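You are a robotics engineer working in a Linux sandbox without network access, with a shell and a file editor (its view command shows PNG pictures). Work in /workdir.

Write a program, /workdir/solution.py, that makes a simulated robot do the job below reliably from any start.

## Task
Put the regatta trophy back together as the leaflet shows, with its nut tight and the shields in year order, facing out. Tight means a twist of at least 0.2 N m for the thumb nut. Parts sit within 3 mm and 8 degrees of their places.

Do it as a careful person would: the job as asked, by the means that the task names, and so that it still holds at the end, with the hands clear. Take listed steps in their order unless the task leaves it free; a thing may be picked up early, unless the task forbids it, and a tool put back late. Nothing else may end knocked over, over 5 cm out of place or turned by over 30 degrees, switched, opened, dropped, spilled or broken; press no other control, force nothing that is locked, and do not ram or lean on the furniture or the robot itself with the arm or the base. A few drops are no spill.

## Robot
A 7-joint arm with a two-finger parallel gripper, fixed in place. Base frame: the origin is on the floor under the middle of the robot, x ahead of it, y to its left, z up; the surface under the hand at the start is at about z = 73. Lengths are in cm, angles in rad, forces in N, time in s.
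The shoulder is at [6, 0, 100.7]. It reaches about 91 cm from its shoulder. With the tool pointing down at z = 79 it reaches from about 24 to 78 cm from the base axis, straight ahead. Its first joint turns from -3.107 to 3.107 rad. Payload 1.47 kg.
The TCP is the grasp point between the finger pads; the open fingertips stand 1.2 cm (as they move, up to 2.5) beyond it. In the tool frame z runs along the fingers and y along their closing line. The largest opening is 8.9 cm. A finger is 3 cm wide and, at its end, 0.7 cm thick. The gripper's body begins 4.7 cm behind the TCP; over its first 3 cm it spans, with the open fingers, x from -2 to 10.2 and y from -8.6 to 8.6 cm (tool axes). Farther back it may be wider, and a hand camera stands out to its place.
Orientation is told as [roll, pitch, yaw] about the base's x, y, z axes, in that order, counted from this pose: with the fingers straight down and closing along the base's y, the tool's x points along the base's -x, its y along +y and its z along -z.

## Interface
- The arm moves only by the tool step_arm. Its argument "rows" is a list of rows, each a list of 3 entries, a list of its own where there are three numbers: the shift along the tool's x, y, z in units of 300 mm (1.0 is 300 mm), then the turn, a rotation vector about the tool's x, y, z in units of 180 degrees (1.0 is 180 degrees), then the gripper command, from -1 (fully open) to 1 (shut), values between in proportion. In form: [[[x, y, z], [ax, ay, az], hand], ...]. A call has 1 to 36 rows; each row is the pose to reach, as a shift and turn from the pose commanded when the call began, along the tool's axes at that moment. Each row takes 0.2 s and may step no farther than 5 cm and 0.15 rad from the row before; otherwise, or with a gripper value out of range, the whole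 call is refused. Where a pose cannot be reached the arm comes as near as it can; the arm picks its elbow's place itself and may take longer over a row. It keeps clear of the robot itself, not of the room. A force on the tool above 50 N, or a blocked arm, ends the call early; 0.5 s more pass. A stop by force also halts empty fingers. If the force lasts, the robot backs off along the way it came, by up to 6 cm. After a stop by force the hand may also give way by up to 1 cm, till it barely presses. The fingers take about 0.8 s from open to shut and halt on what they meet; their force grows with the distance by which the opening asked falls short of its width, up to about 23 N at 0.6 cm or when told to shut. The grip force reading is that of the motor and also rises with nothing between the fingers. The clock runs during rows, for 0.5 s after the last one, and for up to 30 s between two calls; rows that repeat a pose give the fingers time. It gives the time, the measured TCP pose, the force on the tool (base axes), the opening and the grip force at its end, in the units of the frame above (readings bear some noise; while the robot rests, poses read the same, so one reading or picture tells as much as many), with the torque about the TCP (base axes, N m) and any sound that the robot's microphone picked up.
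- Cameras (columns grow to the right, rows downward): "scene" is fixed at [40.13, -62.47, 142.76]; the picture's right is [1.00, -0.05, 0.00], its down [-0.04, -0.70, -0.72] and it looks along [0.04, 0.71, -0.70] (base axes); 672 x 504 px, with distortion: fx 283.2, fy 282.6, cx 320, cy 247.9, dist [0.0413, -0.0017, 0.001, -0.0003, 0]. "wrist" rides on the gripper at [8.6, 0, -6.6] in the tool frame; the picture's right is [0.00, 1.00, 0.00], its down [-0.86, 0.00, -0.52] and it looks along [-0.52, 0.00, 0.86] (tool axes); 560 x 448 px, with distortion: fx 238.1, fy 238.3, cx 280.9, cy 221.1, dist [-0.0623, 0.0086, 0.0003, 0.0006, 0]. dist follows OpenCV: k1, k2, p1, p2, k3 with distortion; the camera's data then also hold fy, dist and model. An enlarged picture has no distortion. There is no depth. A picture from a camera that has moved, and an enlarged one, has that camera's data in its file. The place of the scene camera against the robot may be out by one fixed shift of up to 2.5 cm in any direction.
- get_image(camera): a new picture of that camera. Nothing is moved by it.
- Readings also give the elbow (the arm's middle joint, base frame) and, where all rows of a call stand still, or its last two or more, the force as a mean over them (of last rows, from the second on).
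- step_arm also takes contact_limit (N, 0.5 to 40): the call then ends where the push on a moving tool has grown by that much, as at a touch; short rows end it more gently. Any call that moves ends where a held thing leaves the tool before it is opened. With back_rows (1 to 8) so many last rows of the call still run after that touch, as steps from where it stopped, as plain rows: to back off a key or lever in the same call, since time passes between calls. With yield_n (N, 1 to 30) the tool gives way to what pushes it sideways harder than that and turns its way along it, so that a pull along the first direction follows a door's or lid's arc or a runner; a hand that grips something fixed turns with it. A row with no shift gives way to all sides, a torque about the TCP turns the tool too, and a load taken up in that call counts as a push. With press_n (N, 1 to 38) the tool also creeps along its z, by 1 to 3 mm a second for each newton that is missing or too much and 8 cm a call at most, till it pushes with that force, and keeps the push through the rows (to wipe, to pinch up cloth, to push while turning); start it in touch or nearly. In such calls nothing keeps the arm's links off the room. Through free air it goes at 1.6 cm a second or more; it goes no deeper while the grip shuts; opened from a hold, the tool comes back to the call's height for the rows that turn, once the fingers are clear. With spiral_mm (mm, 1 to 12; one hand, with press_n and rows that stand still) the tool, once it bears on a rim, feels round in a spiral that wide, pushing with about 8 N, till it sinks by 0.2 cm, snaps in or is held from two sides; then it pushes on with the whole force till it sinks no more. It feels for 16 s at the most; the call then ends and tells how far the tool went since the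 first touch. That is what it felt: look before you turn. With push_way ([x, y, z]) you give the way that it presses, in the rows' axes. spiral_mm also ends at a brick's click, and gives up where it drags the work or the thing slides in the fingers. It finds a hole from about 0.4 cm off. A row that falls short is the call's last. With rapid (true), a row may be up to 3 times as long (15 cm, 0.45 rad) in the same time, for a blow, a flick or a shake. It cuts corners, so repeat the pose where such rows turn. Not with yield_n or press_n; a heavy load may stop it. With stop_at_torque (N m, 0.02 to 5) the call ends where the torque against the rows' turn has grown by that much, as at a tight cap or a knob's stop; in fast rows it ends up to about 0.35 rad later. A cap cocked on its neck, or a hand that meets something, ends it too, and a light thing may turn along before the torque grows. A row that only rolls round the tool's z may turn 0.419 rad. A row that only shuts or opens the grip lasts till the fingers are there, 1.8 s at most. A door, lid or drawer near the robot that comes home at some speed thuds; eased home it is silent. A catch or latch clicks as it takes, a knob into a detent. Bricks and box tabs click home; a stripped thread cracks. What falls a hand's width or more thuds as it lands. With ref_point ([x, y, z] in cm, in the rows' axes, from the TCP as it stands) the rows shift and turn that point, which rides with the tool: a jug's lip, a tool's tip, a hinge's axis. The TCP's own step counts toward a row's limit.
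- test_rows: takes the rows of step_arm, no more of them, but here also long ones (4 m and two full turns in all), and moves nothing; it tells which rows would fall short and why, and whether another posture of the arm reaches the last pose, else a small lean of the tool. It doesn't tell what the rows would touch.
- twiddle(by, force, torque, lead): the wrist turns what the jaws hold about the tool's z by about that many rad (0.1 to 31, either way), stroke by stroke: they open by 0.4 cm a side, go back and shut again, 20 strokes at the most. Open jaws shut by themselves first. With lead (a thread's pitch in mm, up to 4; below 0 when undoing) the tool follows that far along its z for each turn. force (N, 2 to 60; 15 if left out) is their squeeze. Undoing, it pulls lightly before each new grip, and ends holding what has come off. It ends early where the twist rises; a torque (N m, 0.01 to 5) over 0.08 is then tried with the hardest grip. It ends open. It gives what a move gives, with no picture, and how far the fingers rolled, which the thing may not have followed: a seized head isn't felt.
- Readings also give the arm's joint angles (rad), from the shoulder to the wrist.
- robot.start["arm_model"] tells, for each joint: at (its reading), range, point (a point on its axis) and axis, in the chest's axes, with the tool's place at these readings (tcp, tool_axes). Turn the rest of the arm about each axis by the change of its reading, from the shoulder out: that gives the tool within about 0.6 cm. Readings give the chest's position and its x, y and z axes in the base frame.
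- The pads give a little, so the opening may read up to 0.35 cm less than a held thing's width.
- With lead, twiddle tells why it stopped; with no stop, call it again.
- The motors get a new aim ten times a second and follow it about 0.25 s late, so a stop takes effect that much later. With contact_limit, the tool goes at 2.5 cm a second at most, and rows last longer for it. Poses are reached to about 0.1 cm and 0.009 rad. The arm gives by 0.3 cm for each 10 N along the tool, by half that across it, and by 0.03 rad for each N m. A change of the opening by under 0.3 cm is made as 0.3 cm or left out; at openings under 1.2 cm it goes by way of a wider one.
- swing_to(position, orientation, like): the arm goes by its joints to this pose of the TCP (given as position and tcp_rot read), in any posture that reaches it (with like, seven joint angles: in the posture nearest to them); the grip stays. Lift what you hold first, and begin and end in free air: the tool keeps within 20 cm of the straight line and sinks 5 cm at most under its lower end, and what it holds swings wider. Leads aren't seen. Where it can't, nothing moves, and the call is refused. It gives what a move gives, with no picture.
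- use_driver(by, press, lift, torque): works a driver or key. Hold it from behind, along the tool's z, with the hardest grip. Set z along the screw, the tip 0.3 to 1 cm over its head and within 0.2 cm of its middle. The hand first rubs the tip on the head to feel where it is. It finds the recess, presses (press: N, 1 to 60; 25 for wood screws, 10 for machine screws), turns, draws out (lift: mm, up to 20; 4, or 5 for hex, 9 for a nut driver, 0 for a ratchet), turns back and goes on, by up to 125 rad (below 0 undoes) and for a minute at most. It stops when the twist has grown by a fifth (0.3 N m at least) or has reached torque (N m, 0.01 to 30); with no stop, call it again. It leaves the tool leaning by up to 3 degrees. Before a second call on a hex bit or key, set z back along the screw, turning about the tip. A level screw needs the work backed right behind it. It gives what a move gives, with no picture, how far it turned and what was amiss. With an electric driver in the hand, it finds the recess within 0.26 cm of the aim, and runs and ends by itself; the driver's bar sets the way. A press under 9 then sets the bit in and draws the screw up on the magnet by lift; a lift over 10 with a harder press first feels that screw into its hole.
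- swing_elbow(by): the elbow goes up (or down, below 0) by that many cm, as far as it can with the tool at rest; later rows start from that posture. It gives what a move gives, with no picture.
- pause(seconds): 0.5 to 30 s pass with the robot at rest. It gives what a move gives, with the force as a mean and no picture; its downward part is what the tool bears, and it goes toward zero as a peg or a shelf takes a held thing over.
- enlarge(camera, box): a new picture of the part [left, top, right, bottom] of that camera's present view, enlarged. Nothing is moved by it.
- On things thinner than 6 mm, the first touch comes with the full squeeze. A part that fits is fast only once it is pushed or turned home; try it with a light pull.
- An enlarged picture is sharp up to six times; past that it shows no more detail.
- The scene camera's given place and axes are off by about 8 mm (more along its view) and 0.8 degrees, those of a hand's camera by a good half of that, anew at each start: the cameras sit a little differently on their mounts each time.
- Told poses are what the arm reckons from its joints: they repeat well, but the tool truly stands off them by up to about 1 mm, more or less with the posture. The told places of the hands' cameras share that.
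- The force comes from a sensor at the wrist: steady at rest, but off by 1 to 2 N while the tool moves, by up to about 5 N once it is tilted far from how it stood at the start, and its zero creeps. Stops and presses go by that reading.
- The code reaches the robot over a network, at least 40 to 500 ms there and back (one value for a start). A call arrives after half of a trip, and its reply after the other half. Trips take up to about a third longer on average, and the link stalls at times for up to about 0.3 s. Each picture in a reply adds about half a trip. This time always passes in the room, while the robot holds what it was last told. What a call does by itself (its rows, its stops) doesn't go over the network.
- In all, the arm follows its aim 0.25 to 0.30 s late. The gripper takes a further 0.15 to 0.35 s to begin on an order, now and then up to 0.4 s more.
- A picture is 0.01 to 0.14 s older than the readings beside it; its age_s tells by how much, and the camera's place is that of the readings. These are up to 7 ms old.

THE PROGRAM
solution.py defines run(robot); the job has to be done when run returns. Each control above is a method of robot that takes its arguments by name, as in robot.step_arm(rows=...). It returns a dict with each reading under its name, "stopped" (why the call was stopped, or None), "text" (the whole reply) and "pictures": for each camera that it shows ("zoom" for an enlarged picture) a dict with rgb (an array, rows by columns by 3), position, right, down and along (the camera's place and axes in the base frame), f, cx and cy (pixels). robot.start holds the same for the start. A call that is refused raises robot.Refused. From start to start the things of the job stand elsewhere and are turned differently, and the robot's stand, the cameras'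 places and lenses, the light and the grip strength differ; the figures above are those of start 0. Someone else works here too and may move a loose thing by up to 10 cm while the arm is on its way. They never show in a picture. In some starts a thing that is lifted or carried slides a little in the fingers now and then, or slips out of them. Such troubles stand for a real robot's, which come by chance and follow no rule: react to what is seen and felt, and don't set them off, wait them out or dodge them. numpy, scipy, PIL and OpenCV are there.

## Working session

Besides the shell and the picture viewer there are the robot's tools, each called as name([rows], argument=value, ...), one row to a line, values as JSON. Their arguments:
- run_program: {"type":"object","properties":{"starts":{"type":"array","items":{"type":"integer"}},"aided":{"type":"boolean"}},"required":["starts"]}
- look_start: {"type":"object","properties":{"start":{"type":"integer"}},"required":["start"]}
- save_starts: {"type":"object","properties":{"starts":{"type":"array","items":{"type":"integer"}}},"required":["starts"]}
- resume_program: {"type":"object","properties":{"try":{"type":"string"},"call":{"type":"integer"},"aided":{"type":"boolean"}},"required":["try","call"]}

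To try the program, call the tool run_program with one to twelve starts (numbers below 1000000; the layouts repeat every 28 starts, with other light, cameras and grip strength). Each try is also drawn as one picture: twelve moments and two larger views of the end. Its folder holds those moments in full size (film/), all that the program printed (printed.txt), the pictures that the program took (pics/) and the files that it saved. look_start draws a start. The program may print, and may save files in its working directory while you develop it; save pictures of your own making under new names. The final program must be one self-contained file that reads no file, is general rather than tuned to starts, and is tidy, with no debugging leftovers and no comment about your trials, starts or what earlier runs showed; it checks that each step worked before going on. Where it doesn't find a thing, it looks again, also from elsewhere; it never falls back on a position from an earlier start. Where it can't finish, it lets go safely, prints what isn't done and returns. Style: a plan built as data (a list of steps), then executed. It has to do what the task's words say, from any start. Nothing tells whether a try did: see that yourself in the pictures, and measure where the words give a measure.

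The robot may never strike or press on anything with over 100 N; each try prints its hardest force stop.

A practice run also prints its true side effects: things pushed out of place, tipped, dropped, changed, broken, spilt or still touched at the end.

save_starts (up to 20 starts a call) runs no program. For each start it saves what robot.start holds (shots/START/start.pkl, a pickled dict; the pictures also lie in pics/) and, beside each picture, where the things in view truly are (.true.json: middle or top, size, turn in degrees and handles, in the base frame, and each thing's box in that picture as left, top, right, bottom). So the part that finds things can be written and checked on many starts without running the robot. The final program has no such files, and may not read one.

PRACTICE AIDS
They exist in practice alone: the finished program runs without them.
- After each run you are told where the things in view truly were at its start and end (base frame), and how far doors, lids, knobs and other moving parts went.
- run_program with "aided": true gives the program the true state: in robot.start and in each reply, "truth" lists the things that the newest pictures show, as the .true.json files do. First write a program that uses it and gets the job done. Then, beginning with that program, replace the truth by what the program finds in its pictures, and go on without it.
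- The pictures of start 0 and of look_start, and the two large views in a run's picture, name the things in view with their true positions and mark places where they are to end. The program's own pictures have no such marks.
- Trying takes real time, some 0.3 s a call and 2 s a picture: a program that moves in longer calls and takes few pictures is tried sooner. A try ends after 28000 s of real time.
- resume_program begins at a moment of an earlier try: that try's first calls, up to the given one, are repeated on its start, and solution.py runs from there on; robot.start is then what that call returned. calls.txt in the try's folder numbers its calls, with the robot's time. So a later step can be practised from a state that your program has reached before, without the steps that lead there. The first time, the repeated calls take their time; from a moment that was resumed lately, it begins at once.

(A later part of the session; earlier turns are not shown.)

```bash
cd /workdir && ls && wc -l src/* && cat src/a_head* src/b_arm* src/c_shape* src/d_parts*
```

```text
__pycache__
base.py
build.sh
dev_arm.py
dev_log.py
dev_run.py
dev_sweep.py
dev_x.py
dump.py
ed.py
lib.py
meas.py
mock.py
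montage.py
old
pics
pk.py
runs
shots
solution.py
src
start0
t1.py
t10.py
t11.py
t12.py
t13.py
t14.py
t15.py
t16.py
t17.py
t2.py
t3.py
t4.py
t5.py
t6.py
t7.py
t8.py
t9.py
tmp
  129 src/a_head.py
   65 src/b_arm.py
  100 src/c_shape.py
  196 src/d_parts.py
  225 src/e_view.py
  232 src/f_motion.py
  337 src/g_sight.py
  443 src/h_job.py
 1727 total
"""Puts the regatta trophy back together, step by step as its leaflet shows.

Lengths are in cm, angles in rad, forces in N.  A pose is a 4 x 4 matrix.
"""
from collections import namedtuple
from contextlib import suppress
from functools import lru_cache
from itertools import cycle, product

import cv2
import numpy as np
from scipy.optimize import linear_sum_assignment
from scipy.signal import detrend
from scipy.spatial import ConvexHull
from scipy.spatial.transform import Rotation

TABLE = 73.0
UP = np.array([0.0, 0.0, 1.0])


class Trouble(Exception):
    """Something did not go as planned."""


class Refusal(Trouble):
    """The robot would not do what it was told."""


class Defeat(Exception):
    """The job cannot be finished."""


class Missing(Trouble):
    """A thing is not where it was believed to be."""

    def __init__(self, thing, news="is not where it was"):
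        super().__init__(f"the {thing.name} {news}")
        self.thing = thing


# ---------------------------------------------------------------- poses

def pose(position=(0, 0, 0), turn=(0, 0, 0)):
    """The pose with this position and this rotation vector."""
    T = np.eye(4)
    T[:3, :3] = cv2.Rodrigues(np.array(turn, float))[0]
    T[:3, 3] = position
    return T


def upright(x=0.0, y=0.0, z=0.0, yaw=0.0):
    return pose((x, y, z), (0, 0, yaw))


def inverse(T):
    out = np.eye(4)
    out[:3, :3] = T[:3, :3].T
    out[:3, 3] = -T[:3, :3].T @ T[:3, 3]
    return out


def apply(T, points):
    return np.asarray(points, float) @ T[:3, :3].T + T[:3, 3]


def turn_of(T):
    return Rotation.from_matrix(T[:3, :3]).as_rotvec()


def yaw_of(T):
    return float(np.arctan2(-T[0, 1], T[1, 1]))


def raised(T, height):
    return pose((0, 0, height)) @ T


def slid(T, goal):
    """A pose, slid and turned on level ground to where another is."""
    out = upright(yaw=yaw_of(goal @ inverse(T))) @ T
    out[:2, 3] = goal[:2, 3]
    return out


def wrap(angle):
    return (angle + np.pi) % (2 * np.pi) - np.pi


def unit(v):
    return v / np.maximum(np.linalg.norm(v, axis=-1, keepdims=True), 1e-12)


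def highest(entries):
    """Of some tuples, the one that begins with the greatest number."""
    return max(entries, key=lambda entry: entry[0])


def gap_between(A, B):
    """Distance and angle from one pose to another."""
    D = inverse(A) @ B
    return float(np.linalg.norm(D[:3, 3])), float(np.linalg.norm(turn_of(D)))


DOWNWARD = pose(turn=(0, np.pi, 0))


def tool_pose(position, yaw, lean=0.0):
    """The tool pointing down; a lean above 0 lifts the side that bears the camera."""
    return upright(*position, yaw) @ pose(turn=(0, lean, 0)) @ DOWNWARD


class Frame:
    """A pose within a parent frame.  A fit moves `local` about the expected pose, `home`."""

    def __init__(self, local=np.eye(4), parent=None):
        self.put(local, parent)

    def put(self, local, parent=None):
        self.local, self.home, self.parent = local, local, parent

    @property
    def pose(self):
        return self.local if self.parent is None else self.parent.pose @ self.local

    @property
    def chain(self):
        return [self] + ([] if self.parent is None else self.parent.chain)



# ---------------------------------------------------------------- the arm

class Linkage:
    """Forward and inverse kinematics from the robot's own description."""

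    def __init__(self, start):
        model = start["arm_model"]
        chest = np.array(start["chest position"], float)
        self.rest = np.array(model["at"])
        self.limits = np.array(model["range"])
        self.points = np.array(model["point"]) + chest
        self.axes = unit(np.array(model["axis"]))
        self.tool = np.eye(4)
        self.tool[:3, :3] = Rotation.from_matrix(np.array(model["tool_axes"]).T).as_matrix()
        self.tool[:3, 3] = np.array(model["tcp"]) + chest
        self.shoulder = self.points[0]

    def forward(self, angles):
        """The tool's pose, and a point and the direction of each joint's axis."""
        R, t = np.eye(3), np.zeros(3)
        points, axes = np.empty((7, 3)), np.empty((7, 3))
        for i, change in enumerate(angles - self.rest):
            points[i], axes[i] = R @ self.points[i] + t, R @ self.axes[i]
            step = cv2.Rodrigues(axes[i] * change)[0]
            R, t = step @ R, step @ (t - points[i]) + points[i]
        T = np.eye(4)
        T[:3, :3], T[:3, 3] = R, t
        return T @ self.tool, points, axes

    def bearing(self, position):
        return float(np.arctan2(position[1] - self.shoulder[1], position[0] - self.shoulder[0]))

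    def radius(self, position):
        return float(np.hypot(*(position[:2] - self.shoulder[:2])))

    def solve(self, T, swivel=0.0, near=None):
        """Joint angles for a pose, elbow up, with the third joint at swivel; or None."""
        if near is None:
            wrist = T[:3, 3] - 24 * T[:3, 2]
            heading = self.bearing(wrist)
            stretch = np.clip((self.radius(wrist) - 42) / 30, -0.6, 0.9)
            near = [heading - swivel, 0.7 * stretch, swivel, 2.1 - 1.4 * stretch, 0, 1.2,
                    wrap(heading - yaw_of(T) - np.pi)]
        angles = np.array(near, float)
        angles[2] = swivel
        free = [0, 1, 3, 4, 5, 6]
        for _ in range(30):
            now, points, axes = self.forward(angles)
            miss = np.r_[(T[:3, 3] - now[:3, 3]) / 30, cv2.Rodrigues(T[:3, :3] @ now[:3, :3].T)[0].ravel()]
            if np.linalg.norm(miss) < 1e-3:
                angles[6] = wrap(angles[6])
                return angles
            J = np.c_[np.cross(axes, now[:3, 3] - points) / 30, axes].T[:, free]
            step = np.linalg.solve(J.T @ J + 1e-4 * np.eye(6), J.T @ miss)
            angles[free] += step * min(1.0, 0.5 / np.abs(step).max())
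        return None

    def ease(self, angles):
        """How far a posture stays from the joints' ends, full stretch, a straight wrist and leaning back."""
        if angles is None:
            return -1.0
        room = np.minimum(angles - self.limits[:, 0], self.limits[:, 1] - angles)
        return float(min(room.min(), angles[3] - 0.35, abs(angles[5]) - 0.1, angles[1] + 0.75))


# ---------------------------------------------------------------- shapes

def box(x, y, z):
    """Corners of a box; each argument is a range, or half of a width about zero."""
    x, y, z = [r if np.ndim(r) else (-r, r) for r in (x, y, z)]
    return np.array([(a, b, c) for a in x for b in y for c in z], float)


def circle(radius, z, count=48):
    a = (np.arange(count) + 0.5) * 2 * np.pi / count
    return np.c_[radius * np.cos(a), radius * np.sin(a), np.full(count, z)]


def turned(*profile, count=48):
    """A solid of revolution about z through these (radius, height) pairs."""
    return np.vstack([circle(radius, z, count) for radius, z in profile])


def plate(outline, half_thickness):
    """A plate in the x-z plane."""
    return np.array([(x, y, z) for x, z in outline for y in (-half_thickness, half_thickness)], float)


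def oblong(x, y, half_x, half_y, z):
    return np.array([(x + a * half_x, y + b * half_y, z) for a, b in ((-1, -1), (1, -1), (1, 1), (-1, 1))])


class Shape:
    """Convex solids and closed lines drawn on them, with points along all their edges."""

    def __init__(self, solids, marks=(), spacing=0.25):
        self.corners = [np.array(points, float) for points in solids]
        self.planes, edges = [], []
        for points in self.corners:
            hull = ConvexHull(points)
            self.planes.append(np.unique(hull.equations.round(5), axis=0))
            normals = hull.equations[:, :3]
            for i, (face, beside) in enumerate(zip(hull.simplices, hull.neighbors)):
                for k, j in enumerate(beside):
                    bend = normals[i] @ normals[j]
                    if j > i and bend < 0.9998:
                        a, b = points[np.delete(face, k)]
                        edges.append((a, b, normals[i], normals[j], bend < 0.93))
        for loop, normal in marks:
            edges += [(a, b, normal, normal, True) for a, b in zip(loop, np.roll(loop, -1, axis=0))]
        rows = []
        for a, b, first, second, sharp in edges:
            length = np.linalg.norm(b - a)
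            count = max(1, round(length / spacing))
            rows += [np.r_[a + (b - a) * (k + 0.5) / count, (b - a) / length, first, second, sharp,
                           length / count] for k in range(count)]
        rows = np.array(rows)
        self.points, self.along, self.first, self.second = np.split(rows[:, :12], 4, axis=1)
        self.sharp, self.lengths = rows[:, 12] > 0, rows[:, 13]
        self.vertices = np.vstack(self.corners)
        self.middle = (self.vertices.min(0) + self.vertices.max(0)) / 2
        self.radius = np.linalg.norm(self.vertices - self.middle, axis=1).max()

    def hides(self, points, eye, margin=-0.02):
        """Which of these points lie behind the shape as seen from the eye (shape's frame)."""
        hidden = np.zeros(len(points), bool)
        aside = np.linalg.norm(np.cross(unit(points - eye), self.middle - eye), axis=1)
        near = np.flatnonzero(aside < self.radius + margin)
        for planes in self.planes if len(near) else ():
            start = points[near] @ planes[:, :3].T + planes[:, 3] - margin
            rate = (eye - points[near]) @ planes[:, :3].T
            rate[np.abs(rate) < 1e-9] = 1e-9
            enter = np.where(rate < 0, -start / rate, 0.0).max(axis=1)
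            leave = np.where(rate > 0, -start / rate, 1.0).min(axis=1)
            hidden[near] |= np.maximum(enter, 0.0) < np.minimum(leave, 1.0)
        return hidden

    def seen_from(self, eye):
        """Indices of the edge points that show from the eye (shape's frame)."""
        sight = unit(eye - self.points)
        a, b = (sight * self.first).sum(1), (sight * self.second).sum(1)
        index = np.flatnonzero(np.where(self.sharp, np.maximum(a, b) > 0.02, a * b < 0))
        return index[~self.hides(self.points[index], eye)]

    def distance(self, points, most):
        """About how near these points (shape's frame) come to the shape, if nearer than `most`."""
        for corners, planes in zip(self.corners, self.planes):
            near = points[((points > corners.min(0) - most) & (points < corners.max(0) + most)).all(1)]
            if len(near):
                most = min(most, (near @ planes[:, :3].T + planes[:, 3]).max(axis=1).min())
            if most < 0:
                break
        return float(most)


def distance_between(first, A, second, B, most):
    """About how near two shapes at these poses come to each other, if nearer than `most`."""
    D = inverse(A) @ B
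    if np.linalg.norm(apply(D, second.middle) - first.middle) > first.radius + second.radius + most:
        return most
    most = first.distance(apply(D, second.points), most)
    return second.distance(apply(inverse(D), first.points), most)


# ---------------------------------------------------------------- the hand

def fingertips(width):
    """How far the fingertips stand beyond the TCP at this opening."""
    return float(np.sqrt(5.5 ** 2 - (width / 2 - 0.9) ** 2) - 3.0)


@lru_cache(maxsize=None)
def fingers(width):
    inner, tip = width / 2, fingertips(width)
    pad = plate([(-1.3, tip), (1.3, tip), (1.6, tip - 0.3), (1.6, tip - 3.9), (-1.6, tip - 3.9),
                 (-1.6, tip - 0.3)], 0.35) + (0, inner + 0.35, 0)
    back = box(0.85, (inner + 0.7, inner + 1.35), (tip - 4.0, tip - 1.0))
    link = np.vstack([box(1.3, (inner + 0.4, inner + 1.6), (tip - 4.9, tip - 3.9)),
                      box(1.3, (1.4, 2.8), (-6.5, -6.0))])
    knuckle = np.vstack([box(0.7, (inner + 0.9, inner + 1.6), (tip - 4.9, tip - 3.9)),
                         box(0.7, (inner + 1.6, min(inner + 5.2, 8.6)), (tip - 8.2, tip - 5.7))])
    return Shape([solid * (1, side, 1) for solid in (pad, back, link, knuckle) for side in (1, -1)],
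                 spacing=0.4)


GRIPPER = Shape([np.vstack([oblong(0, 0, 2.1, 4.8, -4.7), oblong(0, 0, 2.5, 5.1, -7.0),
                            oblong(0, 0, 3.7, 4.3, -15.5)]),
                 turned((4.0, -15.5), (4.8, -26.0), count=12),
                 box((-5.5, -3.2), 1.7, (-12.4, -8.1)),
                 box(1.0, 5.5, (-17.5, -15.5)),
                 plate([(7.2, -7.5), (9.6, -6.1), (11.3, -8.9), (8.9, -10.3)], 1.4),
                 plate([(3.3, -12.0), (3.9, -12.9), (8.6, -9.4), (8.0, -8.5)], 0.6)], spacing=0.6)

# A grip is the tool's pose in a thing's frame and the width there.  Its slack tells how far the
# thing is likely to be off in the fingers, along and about the tool's three axes.
Grip = namedtuple("Grip", "tool width cost slack")
BY_FACES = (0.06, 0.02, 0.06, 0.005, 0.008, 0.008)
BY_SIDES = (0.08, 0.04, 0.08, 0.01, 0.015, 0.015)
BY_EDGES = (0.2, 0.2, 0.2, 0.04, 0.04, 0.04)
LEANS = np.radians((0, 15, 25, 35, 45, -15, -33))
OVER = np.radians((-35, 45, 55))  # leans of the grips that turn a thing over by a right angle
THIN = 1.2  # a part that is narrower than this between the fingers shows the camera only its edge


def pinch(x, y, low, width, yaw, lean, setback=0.0):
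    """The tool's pose with the pads' middle over x, y and their lowest point at `low`.

    The setback moves the pads toward the side that the hand leans to.
    """
    height = low + 1.6 * np.cos(lean) + 1.6 * abs(np.sin(lean)) - 0.12 * abs(np.sin(2 * lean))
    pads = tool_pose((np.sign(lean) * setback, 0, height), 0, lean)
    return upright(x, y, 0, yaw) @ pads @ pose((0, 0, 1.6 - fingertips(width)))


def pinches(x, low, width, yaws=(0, np.pi), cost=0.0):
    return [Grip(pinch(x, 0, low, width, yaw, lean), width, cost, BY_FACES if width < THIN else BY_SIDES)
            for yaw in yaws for lean in LEANS]


# ---------------------------------------------------------------- the things

# A sort of thing.  Its origin is where it bears on what carries it, and its rests are the poses in
# which it can lie on level ground.  A round one is the same however it is turned about its z.
Kind = namedtuple("Kind", "shape rests grips round", defaults=((np.eye(4),), (), False))


def ring(profile, hole, low):
    top, radius = profile[-1][1], max(radius for radius, _ in profile)
    shape = Shape([turned(*profile)], [(circle(hole, top, 24), UP), (circle(hole, 0, 24), -UP)], spacing=0.15)
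    rests = [np.eye(4), pose((-top / 2, 0, radius), (0, np.pi / 2, 0))]
    if len(profile) > 2:
        rests.append(pose((0, 0, top), (np.pi, 0, 0)))
    over = [Grip(inverse(rest) @ pinch(0, 0, 0.15, 2 * radius, 0, lean, max(2.4 - radius, 0)),
                 2 * radius, 0.8, BY_SIDES) for rest in rests[::2] for lean in OVER]
    return Kind(shape, rests, pinches(0, low, 2 * radius, [0]) + over, True)


def flat(shape, grips, heights, others):
    """A part that stands in a slot, or lies on either side.

    Lying, it is taken by its edges: across it at one of the heights, to be stood up, or along one
    of the other lines (a height on its axis and an angle), to be laid down elsewhere.
    """
    hull = ConvexHull(shape.vertices)
    sides = np.diff(shape.vertices[hull.simplices], axis=1)
    areas = np.linalg.norm(np.cross(sides[:, 0], sides[:, 1]), axis=1)
    holds = [(height, np.pi * (lean < 0), lean) for height in heights for lean in OVER]
    holds += [(height, angle + yaw, lean) for height, angle in others for yaw in (0, np.pi) for lean in (0, 0.45)]
    rests, grips = [], list(grips)
    for side in (1, -1):
        *normal, offset = hull.equations[np.argmax(areas * (side * hull.equations[:, 1] > 0.9))]
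        up = -np.array(normal)
        ahead = unit(UP - up[2] * up)
        rest = pose((0, 0, -offset))
        rest[:3, :3] = ahead, np.cross(up, ahead), up
        rests.append(rest)
        for height, yaw, lean in holds:
            place = (*apply(rest, (0, 0, height))[:2], 0.06)
            setback = 1.45 * (abs(np.sin(lean)) - np.cos(lean))
            x, y, z = apply(inverse(pinch(*place, 0.0, yaw, lean, setback)) @ rest, shape.points).T
            between = y[(np.abs(x) < 1.5) & (z < fingertips(0.0))]
            width, middle = round(np.ptp(between), 1), (between.max() + between.min()) / 2
            tool = pinch(*place, width, yaw, lean, setback) @ pose((0, middle, 0))
            grips.append(Grip(inverse(rest) @ tool, width, 1.0 + 0.1 * (height != heights[0]), BY_EDGES))
    return Kind(shape, rests, grips)


def rod(start, end, radius):
    """A round bar between two points of the x-z plane."""
    (x, z), (far_x, far_z) = start, end
    lie = pose((x, 0, z), (0, np.arctan2(far_x - x, far_z - z), 0))
    return apply(lie, turned((radius, 0), (radius, np.hypot(far_x - x, far_z - z)), count=20))


def tab(half_width, depth):
    return np.vstack([box(half_width, 0.2, (0.15 - depth, 0)), oblong(0, 0, half_width, 0.1, -depth)])


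DECK = np.array([(x, side * y, 2.6) for side in (1, -1) for x, y in
                 ((-10.9, 0), (-8.8, 1.23), (-6.05, 2.12), (-2.5, 2.63), (1.55, 2.79), (5.5, 2.59), (9.25, 2.07))])
KEEL = DECK * (0.84, 0.675, 0) + (0.43, 0, 0)
SHEET = pose((0, -9.6, 0), (np.arctan2(26.5, 15.1), 0, 0))  # the leaflet's printed face

PLINTH = Kind(Shape([np.vstack([oblong(0, 0, 11.8, 6.3, 0), oblong(0, 0, 11.2, 5.7, 3.4)]),
                     np.vstack([box(0.39, 0.39, (3.4, 13.0)), oblong(0, 0, 0.29, 0.29, 13.25)]) + (0, 0.7, 0),
                     turned((0.3, 13.25), (0.3, 14.35), (0.2, 14.5), count=20) + (0, 0.7, 0)],
                    [(oblong(4.2 * i, -4.5, 1.24, 0.36, 3.4), UP) for i in range(-2, 3)], spacing=0.2))
STRIP = Kind(Shape([box(14.0, 2.5, (0, 2.0))]))
BLOCK = Kind(Shape([box(10.5, 4.5, (0, 4.4))]))
LEAFLET = Kind(Shape([apply(SHEET, box(21.0, (0, 30.5), (-0.1, 0)))],
                     [(apply(SHEET, oblong(12.6, 4.75, 6.5, 3.4, 0)), SHEET[:3, 2])], spacing=0.5))
FURNITURE = Kind(Shape([box((-70, 130), (4.0, 30), (18.0, 23.5)),  # in the leaflet's frame: window sill,
                        box((12, 42), (5.5, 24), (23, 64)),  # the cup on it,
                        box((-130, 130), (21, 30), (0, 64)),  # wall,
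                        box((-130, -44), (-18.5, 21), (0, 7.5)),  # till boxes,
                        box((-130, -54), (-11, 21), (0, 15)),  # their aerials,
                        box((-130, -58), (0, 21), (0, 45)),  # their notice,
                        box((56, 130), (-45, 21), (0, 17))], spacing=2.0))  # bottles
TIER = ring([(2.9, 0), (2.9, 1.2), (2.6, 1.8)], 0.62, 0.25)
BELL = ring([(2.3, 0), (2.3, 0.9), (1.4, 1.6)], 0.62, 0.22)
COLUMN = ring([(1.3, 0), (1.3, 2.6)], 0.62, 1.1)
DISC = ring([(1.7, 0), (2.5, 0.4), (2.5, 1.2)], 0.62, 0.3)
NUT = ring([(0.8, 0), (1.35, 0.4), (1.35, 1.4)], 0.33, 0.35)
HULL = Kind(Shape([np.vstack([DECK, KEEL])],
                  [(oblong(x, 0, half_x, half_y, 2.6), UP) for x, half_x, half_y in
                   ((-6.0, 0.85, 0.26), (-2.9, 0.76, 0.26), (0, 0.48, 0.48), (7.6, 0.85, 0.26))], spacing=0.15),
            grips=pinches(0.6, 0.8, 5.5))
SHIELD = flat(Shape([plate([(-1.1, 0), (1.1, 0), (1.7, 1.0), (1.7, 3.2), (-1.7, 3.2), (-1.7, 1.0)], 0.19),
                     tab(1.1, 1.2)], spacing=0.12),
              pinches(0, 1.0, 0.4), (2.6, 1.9), [(2.1, 0), (1.0, np.pi / 2)])
RUDDER = flat(Shape([box(1.05, 0.48, (0, 1.57)), rod((-1.05, 0.92), (-3.6, 1.19), 0.18), tab(0.8, 4.0)],
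                    spacing=0.12),
              pinches(0, 0.3, 1.0), (1.19,), [(1.19, 0), (-2.2, 0), (-1.2, np.pi / 2)])
MAINSAIL = flat(Shape([box(0.89, 0.38, (0, 0.38)), turned((0.29, 0.38), (0.29, 13.45), (0.1, 13.7), count=20),
                       rod((0.29, 2.2), (8.15, 2.2), 0.17), tab(0.7, 2.2),
                       plate([(0.29, 2.36), (7.86, 2.36), (5.05, 8.02), (0.84, 13.03), (0.29, 13.03)], 0.145)],
                      spacing=0.15),
                pinches(2.2, 7.3, 0.3), (6.5, 2.3), [(6.5, 0), (-1.7, 0)])
JIB = flat(Shape([box(0.97, 0.38, (0, 0.38)), tab(0.8, 2.2),
                  plate([(-0.85, 0.38), (0.85, 0.38), (1.9, 1.3), (1.9, 10.05), (-4.0, 1.3)], 0.15)], spacing=0.15),
           pinches(0.4, 7.3, 0.3) + pinches(0, 5.0, 0.3, cost=0.05), (1.45, 4.0), [(1.45, 0), (-1.7, 0)])
PILLAR = Kind(Shape([turned((8.0, -30.0), (8.0, 10.0), count=12)], spacing=3.0))  # the arm's own, up to its shoulder

# A hue is the log of red and of blue over green.
ENAMELS = {"red shield": (1.15, -0.45), "white shield": (0.18, -0.18), "blue shield": (0.0, 0.45),
           "yellow shield": (0.38, -1.9), "green shield": (-0.3, -0.85)}
HUES = ENAMELS | {"round tier": (0.1, -0.1), "bell foot": (0.1, -0.15), "column": (-0.15, 0.55),
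                  "sea disc": (-1.1, -0.1), "thumb nut": (0.33, -0.95)}
STRIP_SLOTS = [upright(5.6 * i, 0, 2.0) for i in range(-2, 3)]
RIG = {"rudder": (RUDDER, upright(1.42, -3.05, 4.4)),  # what stands in the block, and in which slot
       "mainsail": (MAINSAIL, pose((-8.15, 2.9, 4.4), (0, 0.033, 0))), "jib": (JIB, upright(7.95, 2.95, 4.4))}
LOOSE = {"plinth": PLINTH, "leaflet": LEAFLET, "block": BLOCK, "strip": STRIP, "hull": HULL, "sea disc": DISC,
         "round tier": TIER, "bell foot": BELL, "column": COLUMN, "thumb nut": NUT}
HALF_TURN = upright(yaw=np.pi)


class Thing(Frame):
    """One thing in the room, where it is believed to be."""

    def __init__(self, name, kind, local=np.eye(4), parent=None):
        super().__init__(local, parent)
        self.name, self.kind, self.shape, self.hue = name, kind, kind.shape, HUES.get(name)

    @property
    def corners(self):
        return apply(self.pose, self.shape.vertices)

    @property
    def middle(self):
        return apply(self.pose, self.shape.middle)

    @property
    def standing(self):
        return self.pose[2, 2] > 0.9

    @property
    def held(self):
        return not isinstance(self.chain[-1], Thing)
```

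```bash
cd /workdir && cat src/e_view* src/f_motion*
```

```text
# ---------------------------------------------------------------- pictures

EDGE = 0.03  # the slope of log brightness, per pixel, that half counts as an edge


class View(Frame):
    """A picture and its camera.  `mount` is how the camera truly sits against its told pose."""

    def __init__(self, picture, mount, hand=(), things=()):
        told = np.eye(4)
        axes = np.array([picture["right"], picture["down"], picture["along"]]).T
        told[:3, :3], told[:3, 3] = Rotation.from_matrix(axes).as_matrix(), picture["position"]
        super().__init__(told)
        self.mount, self.hand, self.things = mount, hand, things
        self.rgb = np.ascontiguousarray(picture["rgb"])
        self.tone = cv2.GaussianBlur(np.log(self.rgb.astype(np.float32) + 25), (0, 0), 0.8)
        self.size = np.array(self.rgb.shape[1::-1])
        self.focal = np.array([picture["f"], picture.get("fy", picture["f"])])
        self.centre = np.array([picture["cx"], picture["cy"]])
        self.dist = picture.get("dist")

    @property
    def camera(self):
        return self.local @ self.mount.local

    @property
    def eye(self):
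        return self.camera[:3, 3]

    def project(self, points, camera=None):
        q = apply(inverse(self.camera if camera is None else camera), points)
        flat = q[..., :2] / np.maximum(q[..., 2:], 0.3 * np.abs(q[..., :2]).max(-1, keepdims=True) + 1e-6)
        if self.dist is not None:
            r2 = (flat ** 2).sum(-1, keepdims=True)
            flat = flat * (1 + self.dist[0] * r2 + self.dist[1] * r2 ** 2)
        return flat * self.focal + self.centre

    def shows(self, points, own=None):
        """Which of these points are in the picture with nothing known before them."""
        pixels = self.project(points)
        free = ((pixels >= 3) & (pixels <= self.size - 4)).all(1)
        screens = [(shape, T, -0.05 if own and own.held else 0.12) for shape, T in self.hand]
        screens += [(thing.shape, thing.pose, -0.02) for thing in self.things if thing is not own]
        for shape, T, margin in screens:
            back = inverse(T)
            free[free] = ~shape.hides(apply(back, points[free]), apply(back, self.eye), margin)
        return free

    def open_part(self, skipped):
        """A mask of the picture without the hand and the known things, but for those skipped."""
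        mask = np.ones(self.rgb.shape[:2], np.float32)
        screens = list(self.hand) + [(thing.shape, thing.pose) for thing in self.things if thing not in skipped]
        for shape, T in screens:
            for corners in shape.corners:
                rim = cv2.convexHull(self.project(apply(T, corners)).round().astype(np.int32))
                cv2.fillConvexPoly(mask, rim, 0.0)
        return cv2.erode(mask, np.ones((5, 5)), borderValue=0)

    def pixel_size(self, point):
        return float(np.linalg.norm(point - self.eye) / self.focal[0])

    @staticmethod
    def read(image, pixels):
        pixels = pixels.astype(np.float32)
        return cv2.remap(image, pixels[..., 0], pixels[..., 1], cv2.INTER_LINEAR,
                         borderMode=cv2.BORDER_REPLICATE)

    def tones(self, thing, points):
        """The log colours at those of a thing's points that show."""
        points = apply(thing.pose, points)
        points = points[self.shows(points)]
        if not len(points):
            return np.zeros((0, 3))
        return np.log(self.read(self.rgb, self.project(points)[None])[0] + 5.0)

    def hue(self, thing, points):
        """The hue at a thing's points; None if too few show."""
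        tones = self.tones(thing, points)
        return np.median(tones[:, ::2] - tones[:, 1:2], axis=0) if len(tones) > len(points) / 3 else None

    def face(self, shield):
        """Of the shield's side that shows: how strongly it is lettered, its sign along y, and its hue; or None."""
        sight = unit(apply(inverse(shield.pose), self.eye) - shield.shape.middle)
        side = np.sign(sight[1])
        rows = np.array([[(x, 0.2 * side, z) for x in np.linspace(-1.1, 1.1, 31)] for z in np.arange(1.1, 3, 0.15)])
        hue, lines = self.hue(shield, np.vstack(rows[:3])), [self.tones(shield, row) for row in rows[2:]]
        ripples = sorted(detrend(line[:, :2].mean(1)).std() for line in lines if len(line) > 24)
        return (ripples[-3], side, hue) if abs(sight[1]) > 0.2 and len(ripples) > 7 and hue is not None else None

    def outline(self, thing):
        """The thing's edge points that show, their weights, pixels and normals in the picture."""
        shape, T = thing.shape, thing.pose
        index = shape.seen_from(apply(inverse(T), self.eye))
        index = index[self.shows(apply(T, shape.points[index]), thing)]
        points = apply(T, shape.points[index])
        pixels = self.project(points)
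        along = self.project(points + 0.01 * shape.along[index] @ T[:3, :3].T) - pixels
        length = np.minimum(np.linalg.norm(along, axis=1) * shape.lengths[index] / 0.01, 8.0)
        return points, length / 4, pixels, unit(along)[:, ::-1] * (1, -1)

    def edges_near(self, pixels, normals, reach):
        """For each pixel, how far along its normal the likeliest edge lies, and how clear it is."""
        offsets = np.arange(-int(2 * reach) - 2, int(2 * reach) + 2.1, 0.5)
        sideways = normals[:, ::-1] * (1, -1)
        line = pixels[:, None] + offsets[None, :, None] * normals[:, None]
        profile = sum(self.read(self.tone, line + s * sideways[:, None]) for s in (-2, 0, 2)) / 3
        slope = np.linalg.norm(profile[:, 4:] - profile[:, :-4], axis=2) / 2
        offsets = offsets[3:-3]
        before, here, after = slope[:, :-2], slope[:, 1:-1], slope[:, 2:]
        strength = here ** 2 / (here ** 2 + EDGE ** 2)
        merit = ((here >= before) & (here > after)) * strength * here ** 0.25 \
            * np.exp(-0.5 * (offsets / reach) ** 2)
        rows, best = np.arange(len(pixels)), merit.argmax(1)
        a, b, c = before[rows, best], here[rows, best], after[rows, best]
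        fine = 0.25 * (a - c) / np.minimum(a - 2 * b + c, -1e-9)
        return offsets[best] + np.clip(fine, -0.25, 0.25), strength[rows, best] * (merit[rows, best] > 0)

    def support(self, thing, across=False):
        """The share of the thing's visible edges that the picture bears out; or of those that run across it."""
        points, weight, pixels, normals = self.outline(thing)
        if len(points) < 6:
            return 0.0
        if across:
            weight = weight * normals[:, 1] ** 4
        reach = max(1.2, 0.05 / self.pixel_size(points.mean(0)))
        offset, clear = self.edges_near(pixels, normals, reach)
        return float((weight * clear * np.exp(-0.5 * (offset / reach) ** 2)).sum() / (weight.sum() + 0.1))


def support(views, things):
    """The mean support for these things, by how much of them each view shows."""
    pairs = [(view.support(thing), view.outline(thing)[1].sum() ** 0.5) for view in views for thing in things]
    shares, weights = np.array(pairs).reshape(-1, 2).T
    return float(shares @ weights / (weights.sum() + 0.3))


def fit(sights, slack, reaches=(0.4, 0.25, 0.15, 0.08, 0.05, 0.05)):
    """Moves frames so that the things' edges fall on the edges in the pictures.

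    sights lists (view, thing) pairs.  slack gives, for each frame that may move, how far it is
    likely to be from its home along and about its three axes.
    """
    frames = list(slack)
    stiffness = np.concatenate([1 / np.square(slack[frame]) for frame in frames])
    for distance in reaches:
        strays = [inverse(frame.home) @ frame.local for frame in frames]
        normal = np.diag(stiffness)
        pull = -stiffness * np.concatenate([np.r_[D[:3, 3], turn_of(D)] for D in strays])
        for view, thing in sights:
            points, weight, pixels, normals = view.outline(thing)
            if len(points) < 4:
                continue
            reach = max(1.5, distance / view.pixel_size(points.mean(0)))
            offset, clear = view.edges_near(pixels, normals, reach)
            weight = weight * clear / (1 + (offset / reach) ** 2) ** 2 / (4 + reach ** 2 / 4)
            slope = np.stack([((view.project(points + nudge) - pixels) * normals).sum(1)
                              for nudge in 1e-3 * np.eye(3)], axis=1) / 1e-3
            movers = [(frame, frame.pose, 1) for frame in thing.chain]
            movers += [(view, view.local, -1), (view.mount, view.camera, -1)]
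            J = np.zeros((len(points), len(stiffness)))
            for frame, T, sign in movers:
                if frame in slack:
                    axes, k = T[:3, :3] @ strays[frames.index(frame)][:3, :3].T, 6 * frames.index(frame)
                    J[:, k:k + 6] = sign * np.c_[slope @ axes, np.cross(points - T[:3, 3], slope) @ axes]
            normal += J.T @ (J * weight[:, None])
            pull += J.T @ (weight * offset)
        for frame, D, step in zip(frames, strays, np.linalg.solve(normal, pull).reshape(-1, 6)):
            frame.local = frame.home @ pose(D[:3, 3] + step[:3], step[3:]) @ pose(turn=turn_of(D))


def scan(views, group, ground, span, spins, count, floor=None):
    """The likeliest places on level ground for a group of things, by their edges as seen from above.

    The things have to be put as if they stood on the origin.  `ground` is the pose of the middle
    of the area to search, `span` its half length and half width, and `floor` the thing whose top it
    is, if any.  Gives ground poses.
    """
    above, rows = 1000.0 * UP, []
    for thing in group:
        shape, T = thing.shape, thing.pose
        index = shape.seen_from(apply(inverse(T), above))
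        rows.append(np.c_[apply(T, shape.points[index]), shape.along[index] @ T[:2, :3].T, shape.lengths[index]])
    rows = np.vstack(rows)
    rows = rows[rows[:, 2] > -0.1]
    length = np.cumsum(rows[:, 5] * np.hypot(rows[:, 3], rows[:, 4]))
    rows = rows[np.searchsorted(length, (np.arange(100) + 0.5) * length[-1] / 100)]
    spots, ways = rows[:, 0] + 1j * rows[:, 1], np.angle(rows[:, 3] + 1j * rows[:, 4])
    radius = np.abs(spots).max()
    cell = float(np.clip(radius / 30, 0.2, 0.6))
    levels = np.round(rows[:, 2] / cell / 2) * cell * 2
    border = int(radius / cell) + 2
    across, down = (np.array(span) / cell).astype(int)
    x, y = np.meshgrid(np.arange(-across - border, across + border + 1), np.arange(-down - border, down + border + 1))
    plane = apply(ground, cell * np.stack([x, y, 0 * x], axis=-1))

    sums = {level: np.zeros(x.shape, np.complex64) for level in set(levels)}
    counts = {level: np.full(x.shape, 0.3, np.float32) for level in set(levels)}
    for view in views:
        blur = 0.4 * cell / view.pixel_size(np.r_[view.eye[:2], TABLE])
        picture = np.dstack([cv2.GaussianBlur(view.tone, (0, 0), blur), view.open_part(group + [floor])])
        for level in sums:
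            flat_view = view.read(picture, view.project(plane + level * UP))
            slopes = [cv2.Sobel(flat_view[..., :3], -1, i, 1 - i, scale=0.125) for i in (1, 0)]
            doubled = ((slopes[0] + 1j * slopes[1]) ** 2).sum(2)
            sums[level] += flat_view[..., 3] * doubled / (np.abs(doubled) + (2 * EDGE) ** 2)
            counts[level] += flat_view[..., 3]
    fields = {level: sums[level] / counts[level] for level in sums}

    peaks = []
    for yaw in np.linspace(0, 2 * np.pi, int(4 * radius / cell) if spins else 1, endpoint=False):
        score = np.zeros((2 * down + 1, 2 * across + 1), np.float32)
        for spot, way, level in zip(spots * np.exp(1j * yaw) / cell, ways + yaw, levels):
            i, j = border + round(spot.imag), border + round(spot.real)
            score -= (fields[level][i:i + 2 * down + 1, j:j + 2 * across + 1] * complex(np.exp(-2j * way))).real
        i, j = np.nonzero(score == cv2.dilate(score, np.ones((7, 7))))
        peaks += [(score[i[k], j[k]], upright(cell * (j[k] - across), cell * (i[k] - down), 0, yaw))
                  for k in np.argsort(-score[i, j])[:count]]
    places = []
    for _, T in sorted(peaks, key=lambda peak: -peak[0]):
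        if all(shift > 6 * cell or turn > 0.4 for shift, turn in (gap_between(T, other) for other in places)):
            places.append(T)
        if len(places) == count:
            break
    return [ground @ T for T in places]

# ---------------------------------------------------------------- moving

Stance = namedtuple("Stance", "tool rise angles cost")  # the angles are those with the tool raised by `rise`


def opening(width):
    """How wide the jaws open for a part of this width."""
    return min(width + (1.4 if width < THIN else 1.0), 8.9)


def awkwardness(T):
    """How far a tool pose is from pointing straight down, in the ways that matter."""
    if T[2, 2] > -0.45 or abs(T[2, 1]) > 0.37:
        return np.inf
    return float(np.arccos(min(-T[2, 2], 1.0)) + 0.1 * (T[2, 0] < -0.1))


class Arm:
    """Moves the hand among the things whose places are known."""

    def __init__(self, robot):
        self.robot, self.linkage = robot, Linkage(robot.start)
        self.hand, self.bias, self.jaws = Frame(), np.eye(4), -1.0
        self.things = []
        self.bounds = [Thing("pillar", PILLAR, pose(self.linkage.shoulder))]
        self.refused = []
        self.load, self.load_width = None, 0.0
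        self.note(robot.start)

    def note(self, reading):
        T = pose(reading["position"])
        T[:3, :3] = Rotation.from_euler("xyz", reading["tcp_rot"]).as_matrix()
        self.told = T @ DOWNWARD
        self.hand.put(self.told @ self.bias)
        self.reading, self.angles = reading, np.array(reading["joint angles"])
        self.width = round(max(reading["width"], 0.0), 1)

    def align(self, T):
        """Takes the hand to be at this pose, where the arm reckons a slightly different one."""
        self.bias = inverse(self.told) @ T
        self.hand.put(T)

    def call(self, control, **arguments):
        """Works one of the robot's controls.  Gives the reason if it was stopped."""
        try:
            self.note(getattr(self.robot, control)(**arguments))
        except self.robot.Refused as refusal:
            raise Refusal(f"refused: {refusal}") from None
        stopped = self.reading["stopped"]
        if self.load and ("left the tool" in (stopped or "") or self.reading["width"] < self.load_width / 2):
            part, self.load = self.load, None
            part.put(part.pose)
            raise Missing(part, "has slipped out of the fingers")
        return stopped

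    def move(self, T, step=3.0, **options):
        """Goes straight to a pose.  Gives the reason if it is stopped on the way."""
        while True:
            D = inverse(self.hand.pose) @ T
            shift, turn = D[:3, 3], turn_of(D)
            count = int(max(np.linalg.norm(shift) / step, np.linalg.norm(turn) / 0.1)) + 1
            parts = [min(k / count, 1.0) for k in range(1, count + 2)][:36]
            rows = [[list(part * shift / 30), list(part * turn / np.pi), self.jaws] for part in parts]
            stopped = self.call("step_arm", rows=rows, **options)
            if stopped or parts[-1] == 1.0 or gap_between(self.hand.pose, T)[0] > np.linalg.norm(shift) - 0.5:
                return stopped

    def reach(self, T, step=3.0, **options):
        """Goes straight to a pose, through what should be free air."""
        stopped = self.move(T, step, **options)
        if not stopped and gap_between(self.hand.pose, T)[0] > 0.3:
            stopped = self.move(T, step, **options)
        if stopped or gap_between(self.hand.pose, T)[0] > 0.6:
            raise Trouble(f"the hand did not get there: {stopped}")

    def rise(self, height, step=3.0):
        self.move(raised(self.hand.pose, height), step)

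    def set_jaws(self, width):
        self.jaws = float(np.clip(1 - (width - 0.07) / 4.44, -1, 1))
        self.call("step_arm", rows=[[[0, 0, 0], [0, 0, 0], self.jaws]] * 3)

    def cargo(self):
        """The held thing and its pose in the tool's frame; or None."""
        return self.load and (self.load, inverse(self.hand.pose) @ self.load.pose)

    def clearance(self, T, width, cargo=None, angles=None, skip=None, most=3.0):
        """The least gap between the room's things and the arm with its tool at T."""
        bodies = [(GRIPPER, T, 0.5), (fingers(round(width, 1)), T, 0.0)]
        if cargo:
            skip = cargo[0]
            bodies.append((skip.shape, T @ cargo[1], 0.0))
        standing = [(thing.shape, thing.pose) for thing in self.bounds + self.things
                    if thing is not skip and thing is not self.load]
        for shape, A, spare in bodies:
            most = min(most, apply(A, shape.vertices)[:, 2].min() - TABLE - spare + 0.3)
            for other, B in standing:
                most = distance_between(shape, A, other, B, most + spare) - spare
        if angles is not None:
            elbow, wrist = self.linkage.forward(angles)[1][[3, 5]]
            links = np.vstack([np.linspace(elbow, wrist, 10), np.linspace(wrist, apply(T, -24.7 * UP), 3)])
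            most = min(most, links[:, 2].min() - TABLE - 7.0)
            for other, B in standing[1:]:
                most = other.distance(apply(inverse(B), links), most + 7.0) - 7.0
        return most

    def posture(self, T, rise, width, skip=None):
        """The best stance in which the arm gets to T and to `rise` above it; or None."""
        options = []
        for swivel in (0.0, 0.4, -0.4, 0.8, -0.8, 1.15, -1.15):
            low = self.linkage.solve(T, swivel)
            high = None if low is None else self.linkage.solve(raised(T, rise), swivel, low)
            ease = min(self.linkage.ease(low), self.linkage.ease(high))
            if ease > 0.1 and abs(high[6] - low[6]) < 1 and high[5] * low[5] > 0 \
                    and all(np.abs(high - other).max() > 0.15 for other in self.refused) \
                    and self.clearance(T, width, None, low, skip, 1.0) > 0.1:
                cost = 3 * max(0.3 - ease, 0) + 0.5 * abs(swivel) + 0.02 * abs(high[6]) + 0.3 * (high[5] < 0)
                options.append(Stance(T, rise, high, cost))
            if options and ease > 0.3:
                break
        return min(options, key=lambda option: option.cost, default=None)

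    def stance(self, T, width, cargo, least=0.2):
        """How the hand can come straight down on T, and go up again, with and without a part; or None."""
        part, hold = cargo
        if awkwardness(T) == np.inf:
            return None
        gap = self.clearance(T, width, skip=part, most=1.0)
        if gap < least or all(self.linkage.solve(T, swivel) is None for swivel in (0.0, 0.8)):
            return None
        over = apply(T @ hold, part.shape.vertices)[:, 2].max() \
            - apply(T, fingers(round(width, 1)).vertices)[:, 2].min()
        hovers = []
        for rise in np.arange(1.5, 25, 1.5):
            gap = min(gap, self.clearance(raised(T, rise), width, skip=part, most=1.0))
            if gap < least:
                break
            room = self.clearance(raised(T, rise), width, cargo, most=2.0) if rise > max(over + 1.5, 4.0) else 0
            if room > 0.6:
                hovers.append((rise, awkwardness(T) + 2 * max(0.45 - gap, 0) + 0.5 * (room < 1.3)))
            if room > 1.3:
                break
        for rise, cost in reversed(hovers):
            found = self.posture(T, rise, width, part)
            if found:
                return found._replace(cost=found.cost + cost)
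        return None

    def cheapest(self, options, width, cargo, least):
        """Of options (cost, tool pose, label), the cheapest with a stance: its cost, stance and label."""
        best = np.inf, None, None
        for cost, T, label in sorted(options, key=lambda option: option[0] + awkwardness(option[1])):
            if cost + awkwardness(T) >= best[0] - 0.03:
                break
            stance = self.stance(T, width, cargo, least)
            if stance and cost + stance.cost < best[0]:
                best = cost + stance.cost, stance, label
        return best

    def retreat(self):
        """Goes straight up till the hand and its load are clear of all that is known."""
        if self.jaws == 1 and not self.load:
            self.set_jaws(opening(self.load_width))
        for height in np.arange(0, 22, 2.0):
            if self.clearance(raised(self.hand.pose, height), self.width, self.cargo()) > 1.5:
                break
        self.rise(height + 1.0, 1.0)

    def aloft(self, angles, height):
        """A posture over the given one with hand and load that high above the table; or None."""
        T = self.linkage.forward(angles)[0]
        bodies = [(GRIPPER, T), (fingers(self.width), T)]
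        if self.load:
            bodies.append((self.load.shape, T @ self.cargo()[1]))
        lowest = min(apply(A, shape.vertices)[:, 2].min() for shape, A in bodies)
        if lowest >= TABLE + height:
            return angles
        inward = np.r_[unit(self.linkage.shoulder[:2] - T[:2, 3]), 0]
        for pull in (0, 4, -4, 8, -8, 12, 18):
            above = pose(pull * inward) @ raised(T, TABLE + height - lowest)
            found = self.linkage.solve(above, angles[2], angles)
            if found is not None:
                found[6] = np.clip(angles[6] + wrap(found[6] - angles[6]), -2.9, 2.9)
            if self.linkage.ease(found) > 0.1:
                return found
        return None

    def route(self, goal):
        """Postures that lead to the goal with room to spare on the way; a load is kept low."""
        def room(angles):
            return self.clearance(self.linkage.forward(angles)[0], self.width, self.cargo(), angles)

        def legs(postures, length):
            for a, b in zip(postures, postures[1:]):
                count = int(np.ceil((np.abs(b - a) * (1, 1, 1, 1, 0.5, 0.5, 0.25)).max() / length))
                yield from np.linspace(a, b, count + 1)[1:]

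        needed = 0.8 * min(room(self.angles), room(goal)) - 0.1
        nearby = gap_between(self.hand.pose, self.linkage.forward(goal)[0])[0] < 8
        for height in (0,) * nearby + (7, 11) * bool(self.load) + (17, 22, 27, 32, 37):
            postures = [self.angles, self.aloft(self.angles, height), self.aloft(goal, height), goal]
            if all(angles is not None for angles in postures) \
                    and all(room(angles) >= needed for angles in legs(postures, 0.03)):
                return list(legs(postures, 0.7))
        raise Trouble("no free way for the arm")

    def swing(self, angles, T):
        """Goes to a posture, with the tool at T; in short, wary moves where the robot will not swing."""
        turn = Rotation.from_matrix((T @ DOWNWARD)[:3, :3]).as_euler("xyz")
        try:
            stopped = self.call("swing_to", position=list(T[:3, 3]), orientation=list(turn), like=list(angles))
        except Refusal:
            for between in np.linspace(self.angles, angles, 6)[1:-1]:
                self.reach(self.linkage.forward(between)[0], contact_limit=12)
            stopped = self.move(T, contact_limit=12)
        if stopped:
            raise Trouble(stopped)

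    def travel(self, stance):
        """Goes through free air to the raised pose of a stance."""
        goal = raised(stance.tool, stance.rise)
        try:
            for angles in self.route(stance.angles)[:-1]:
                self.swing(angles, self.linkage.forward(angles)[0])
            self.swing(stance.angles, goal)
            self.reach(goal)
        except Missing:
            raise
        except Trouble:
            self.refused.append(stance.angles)
            raise
```

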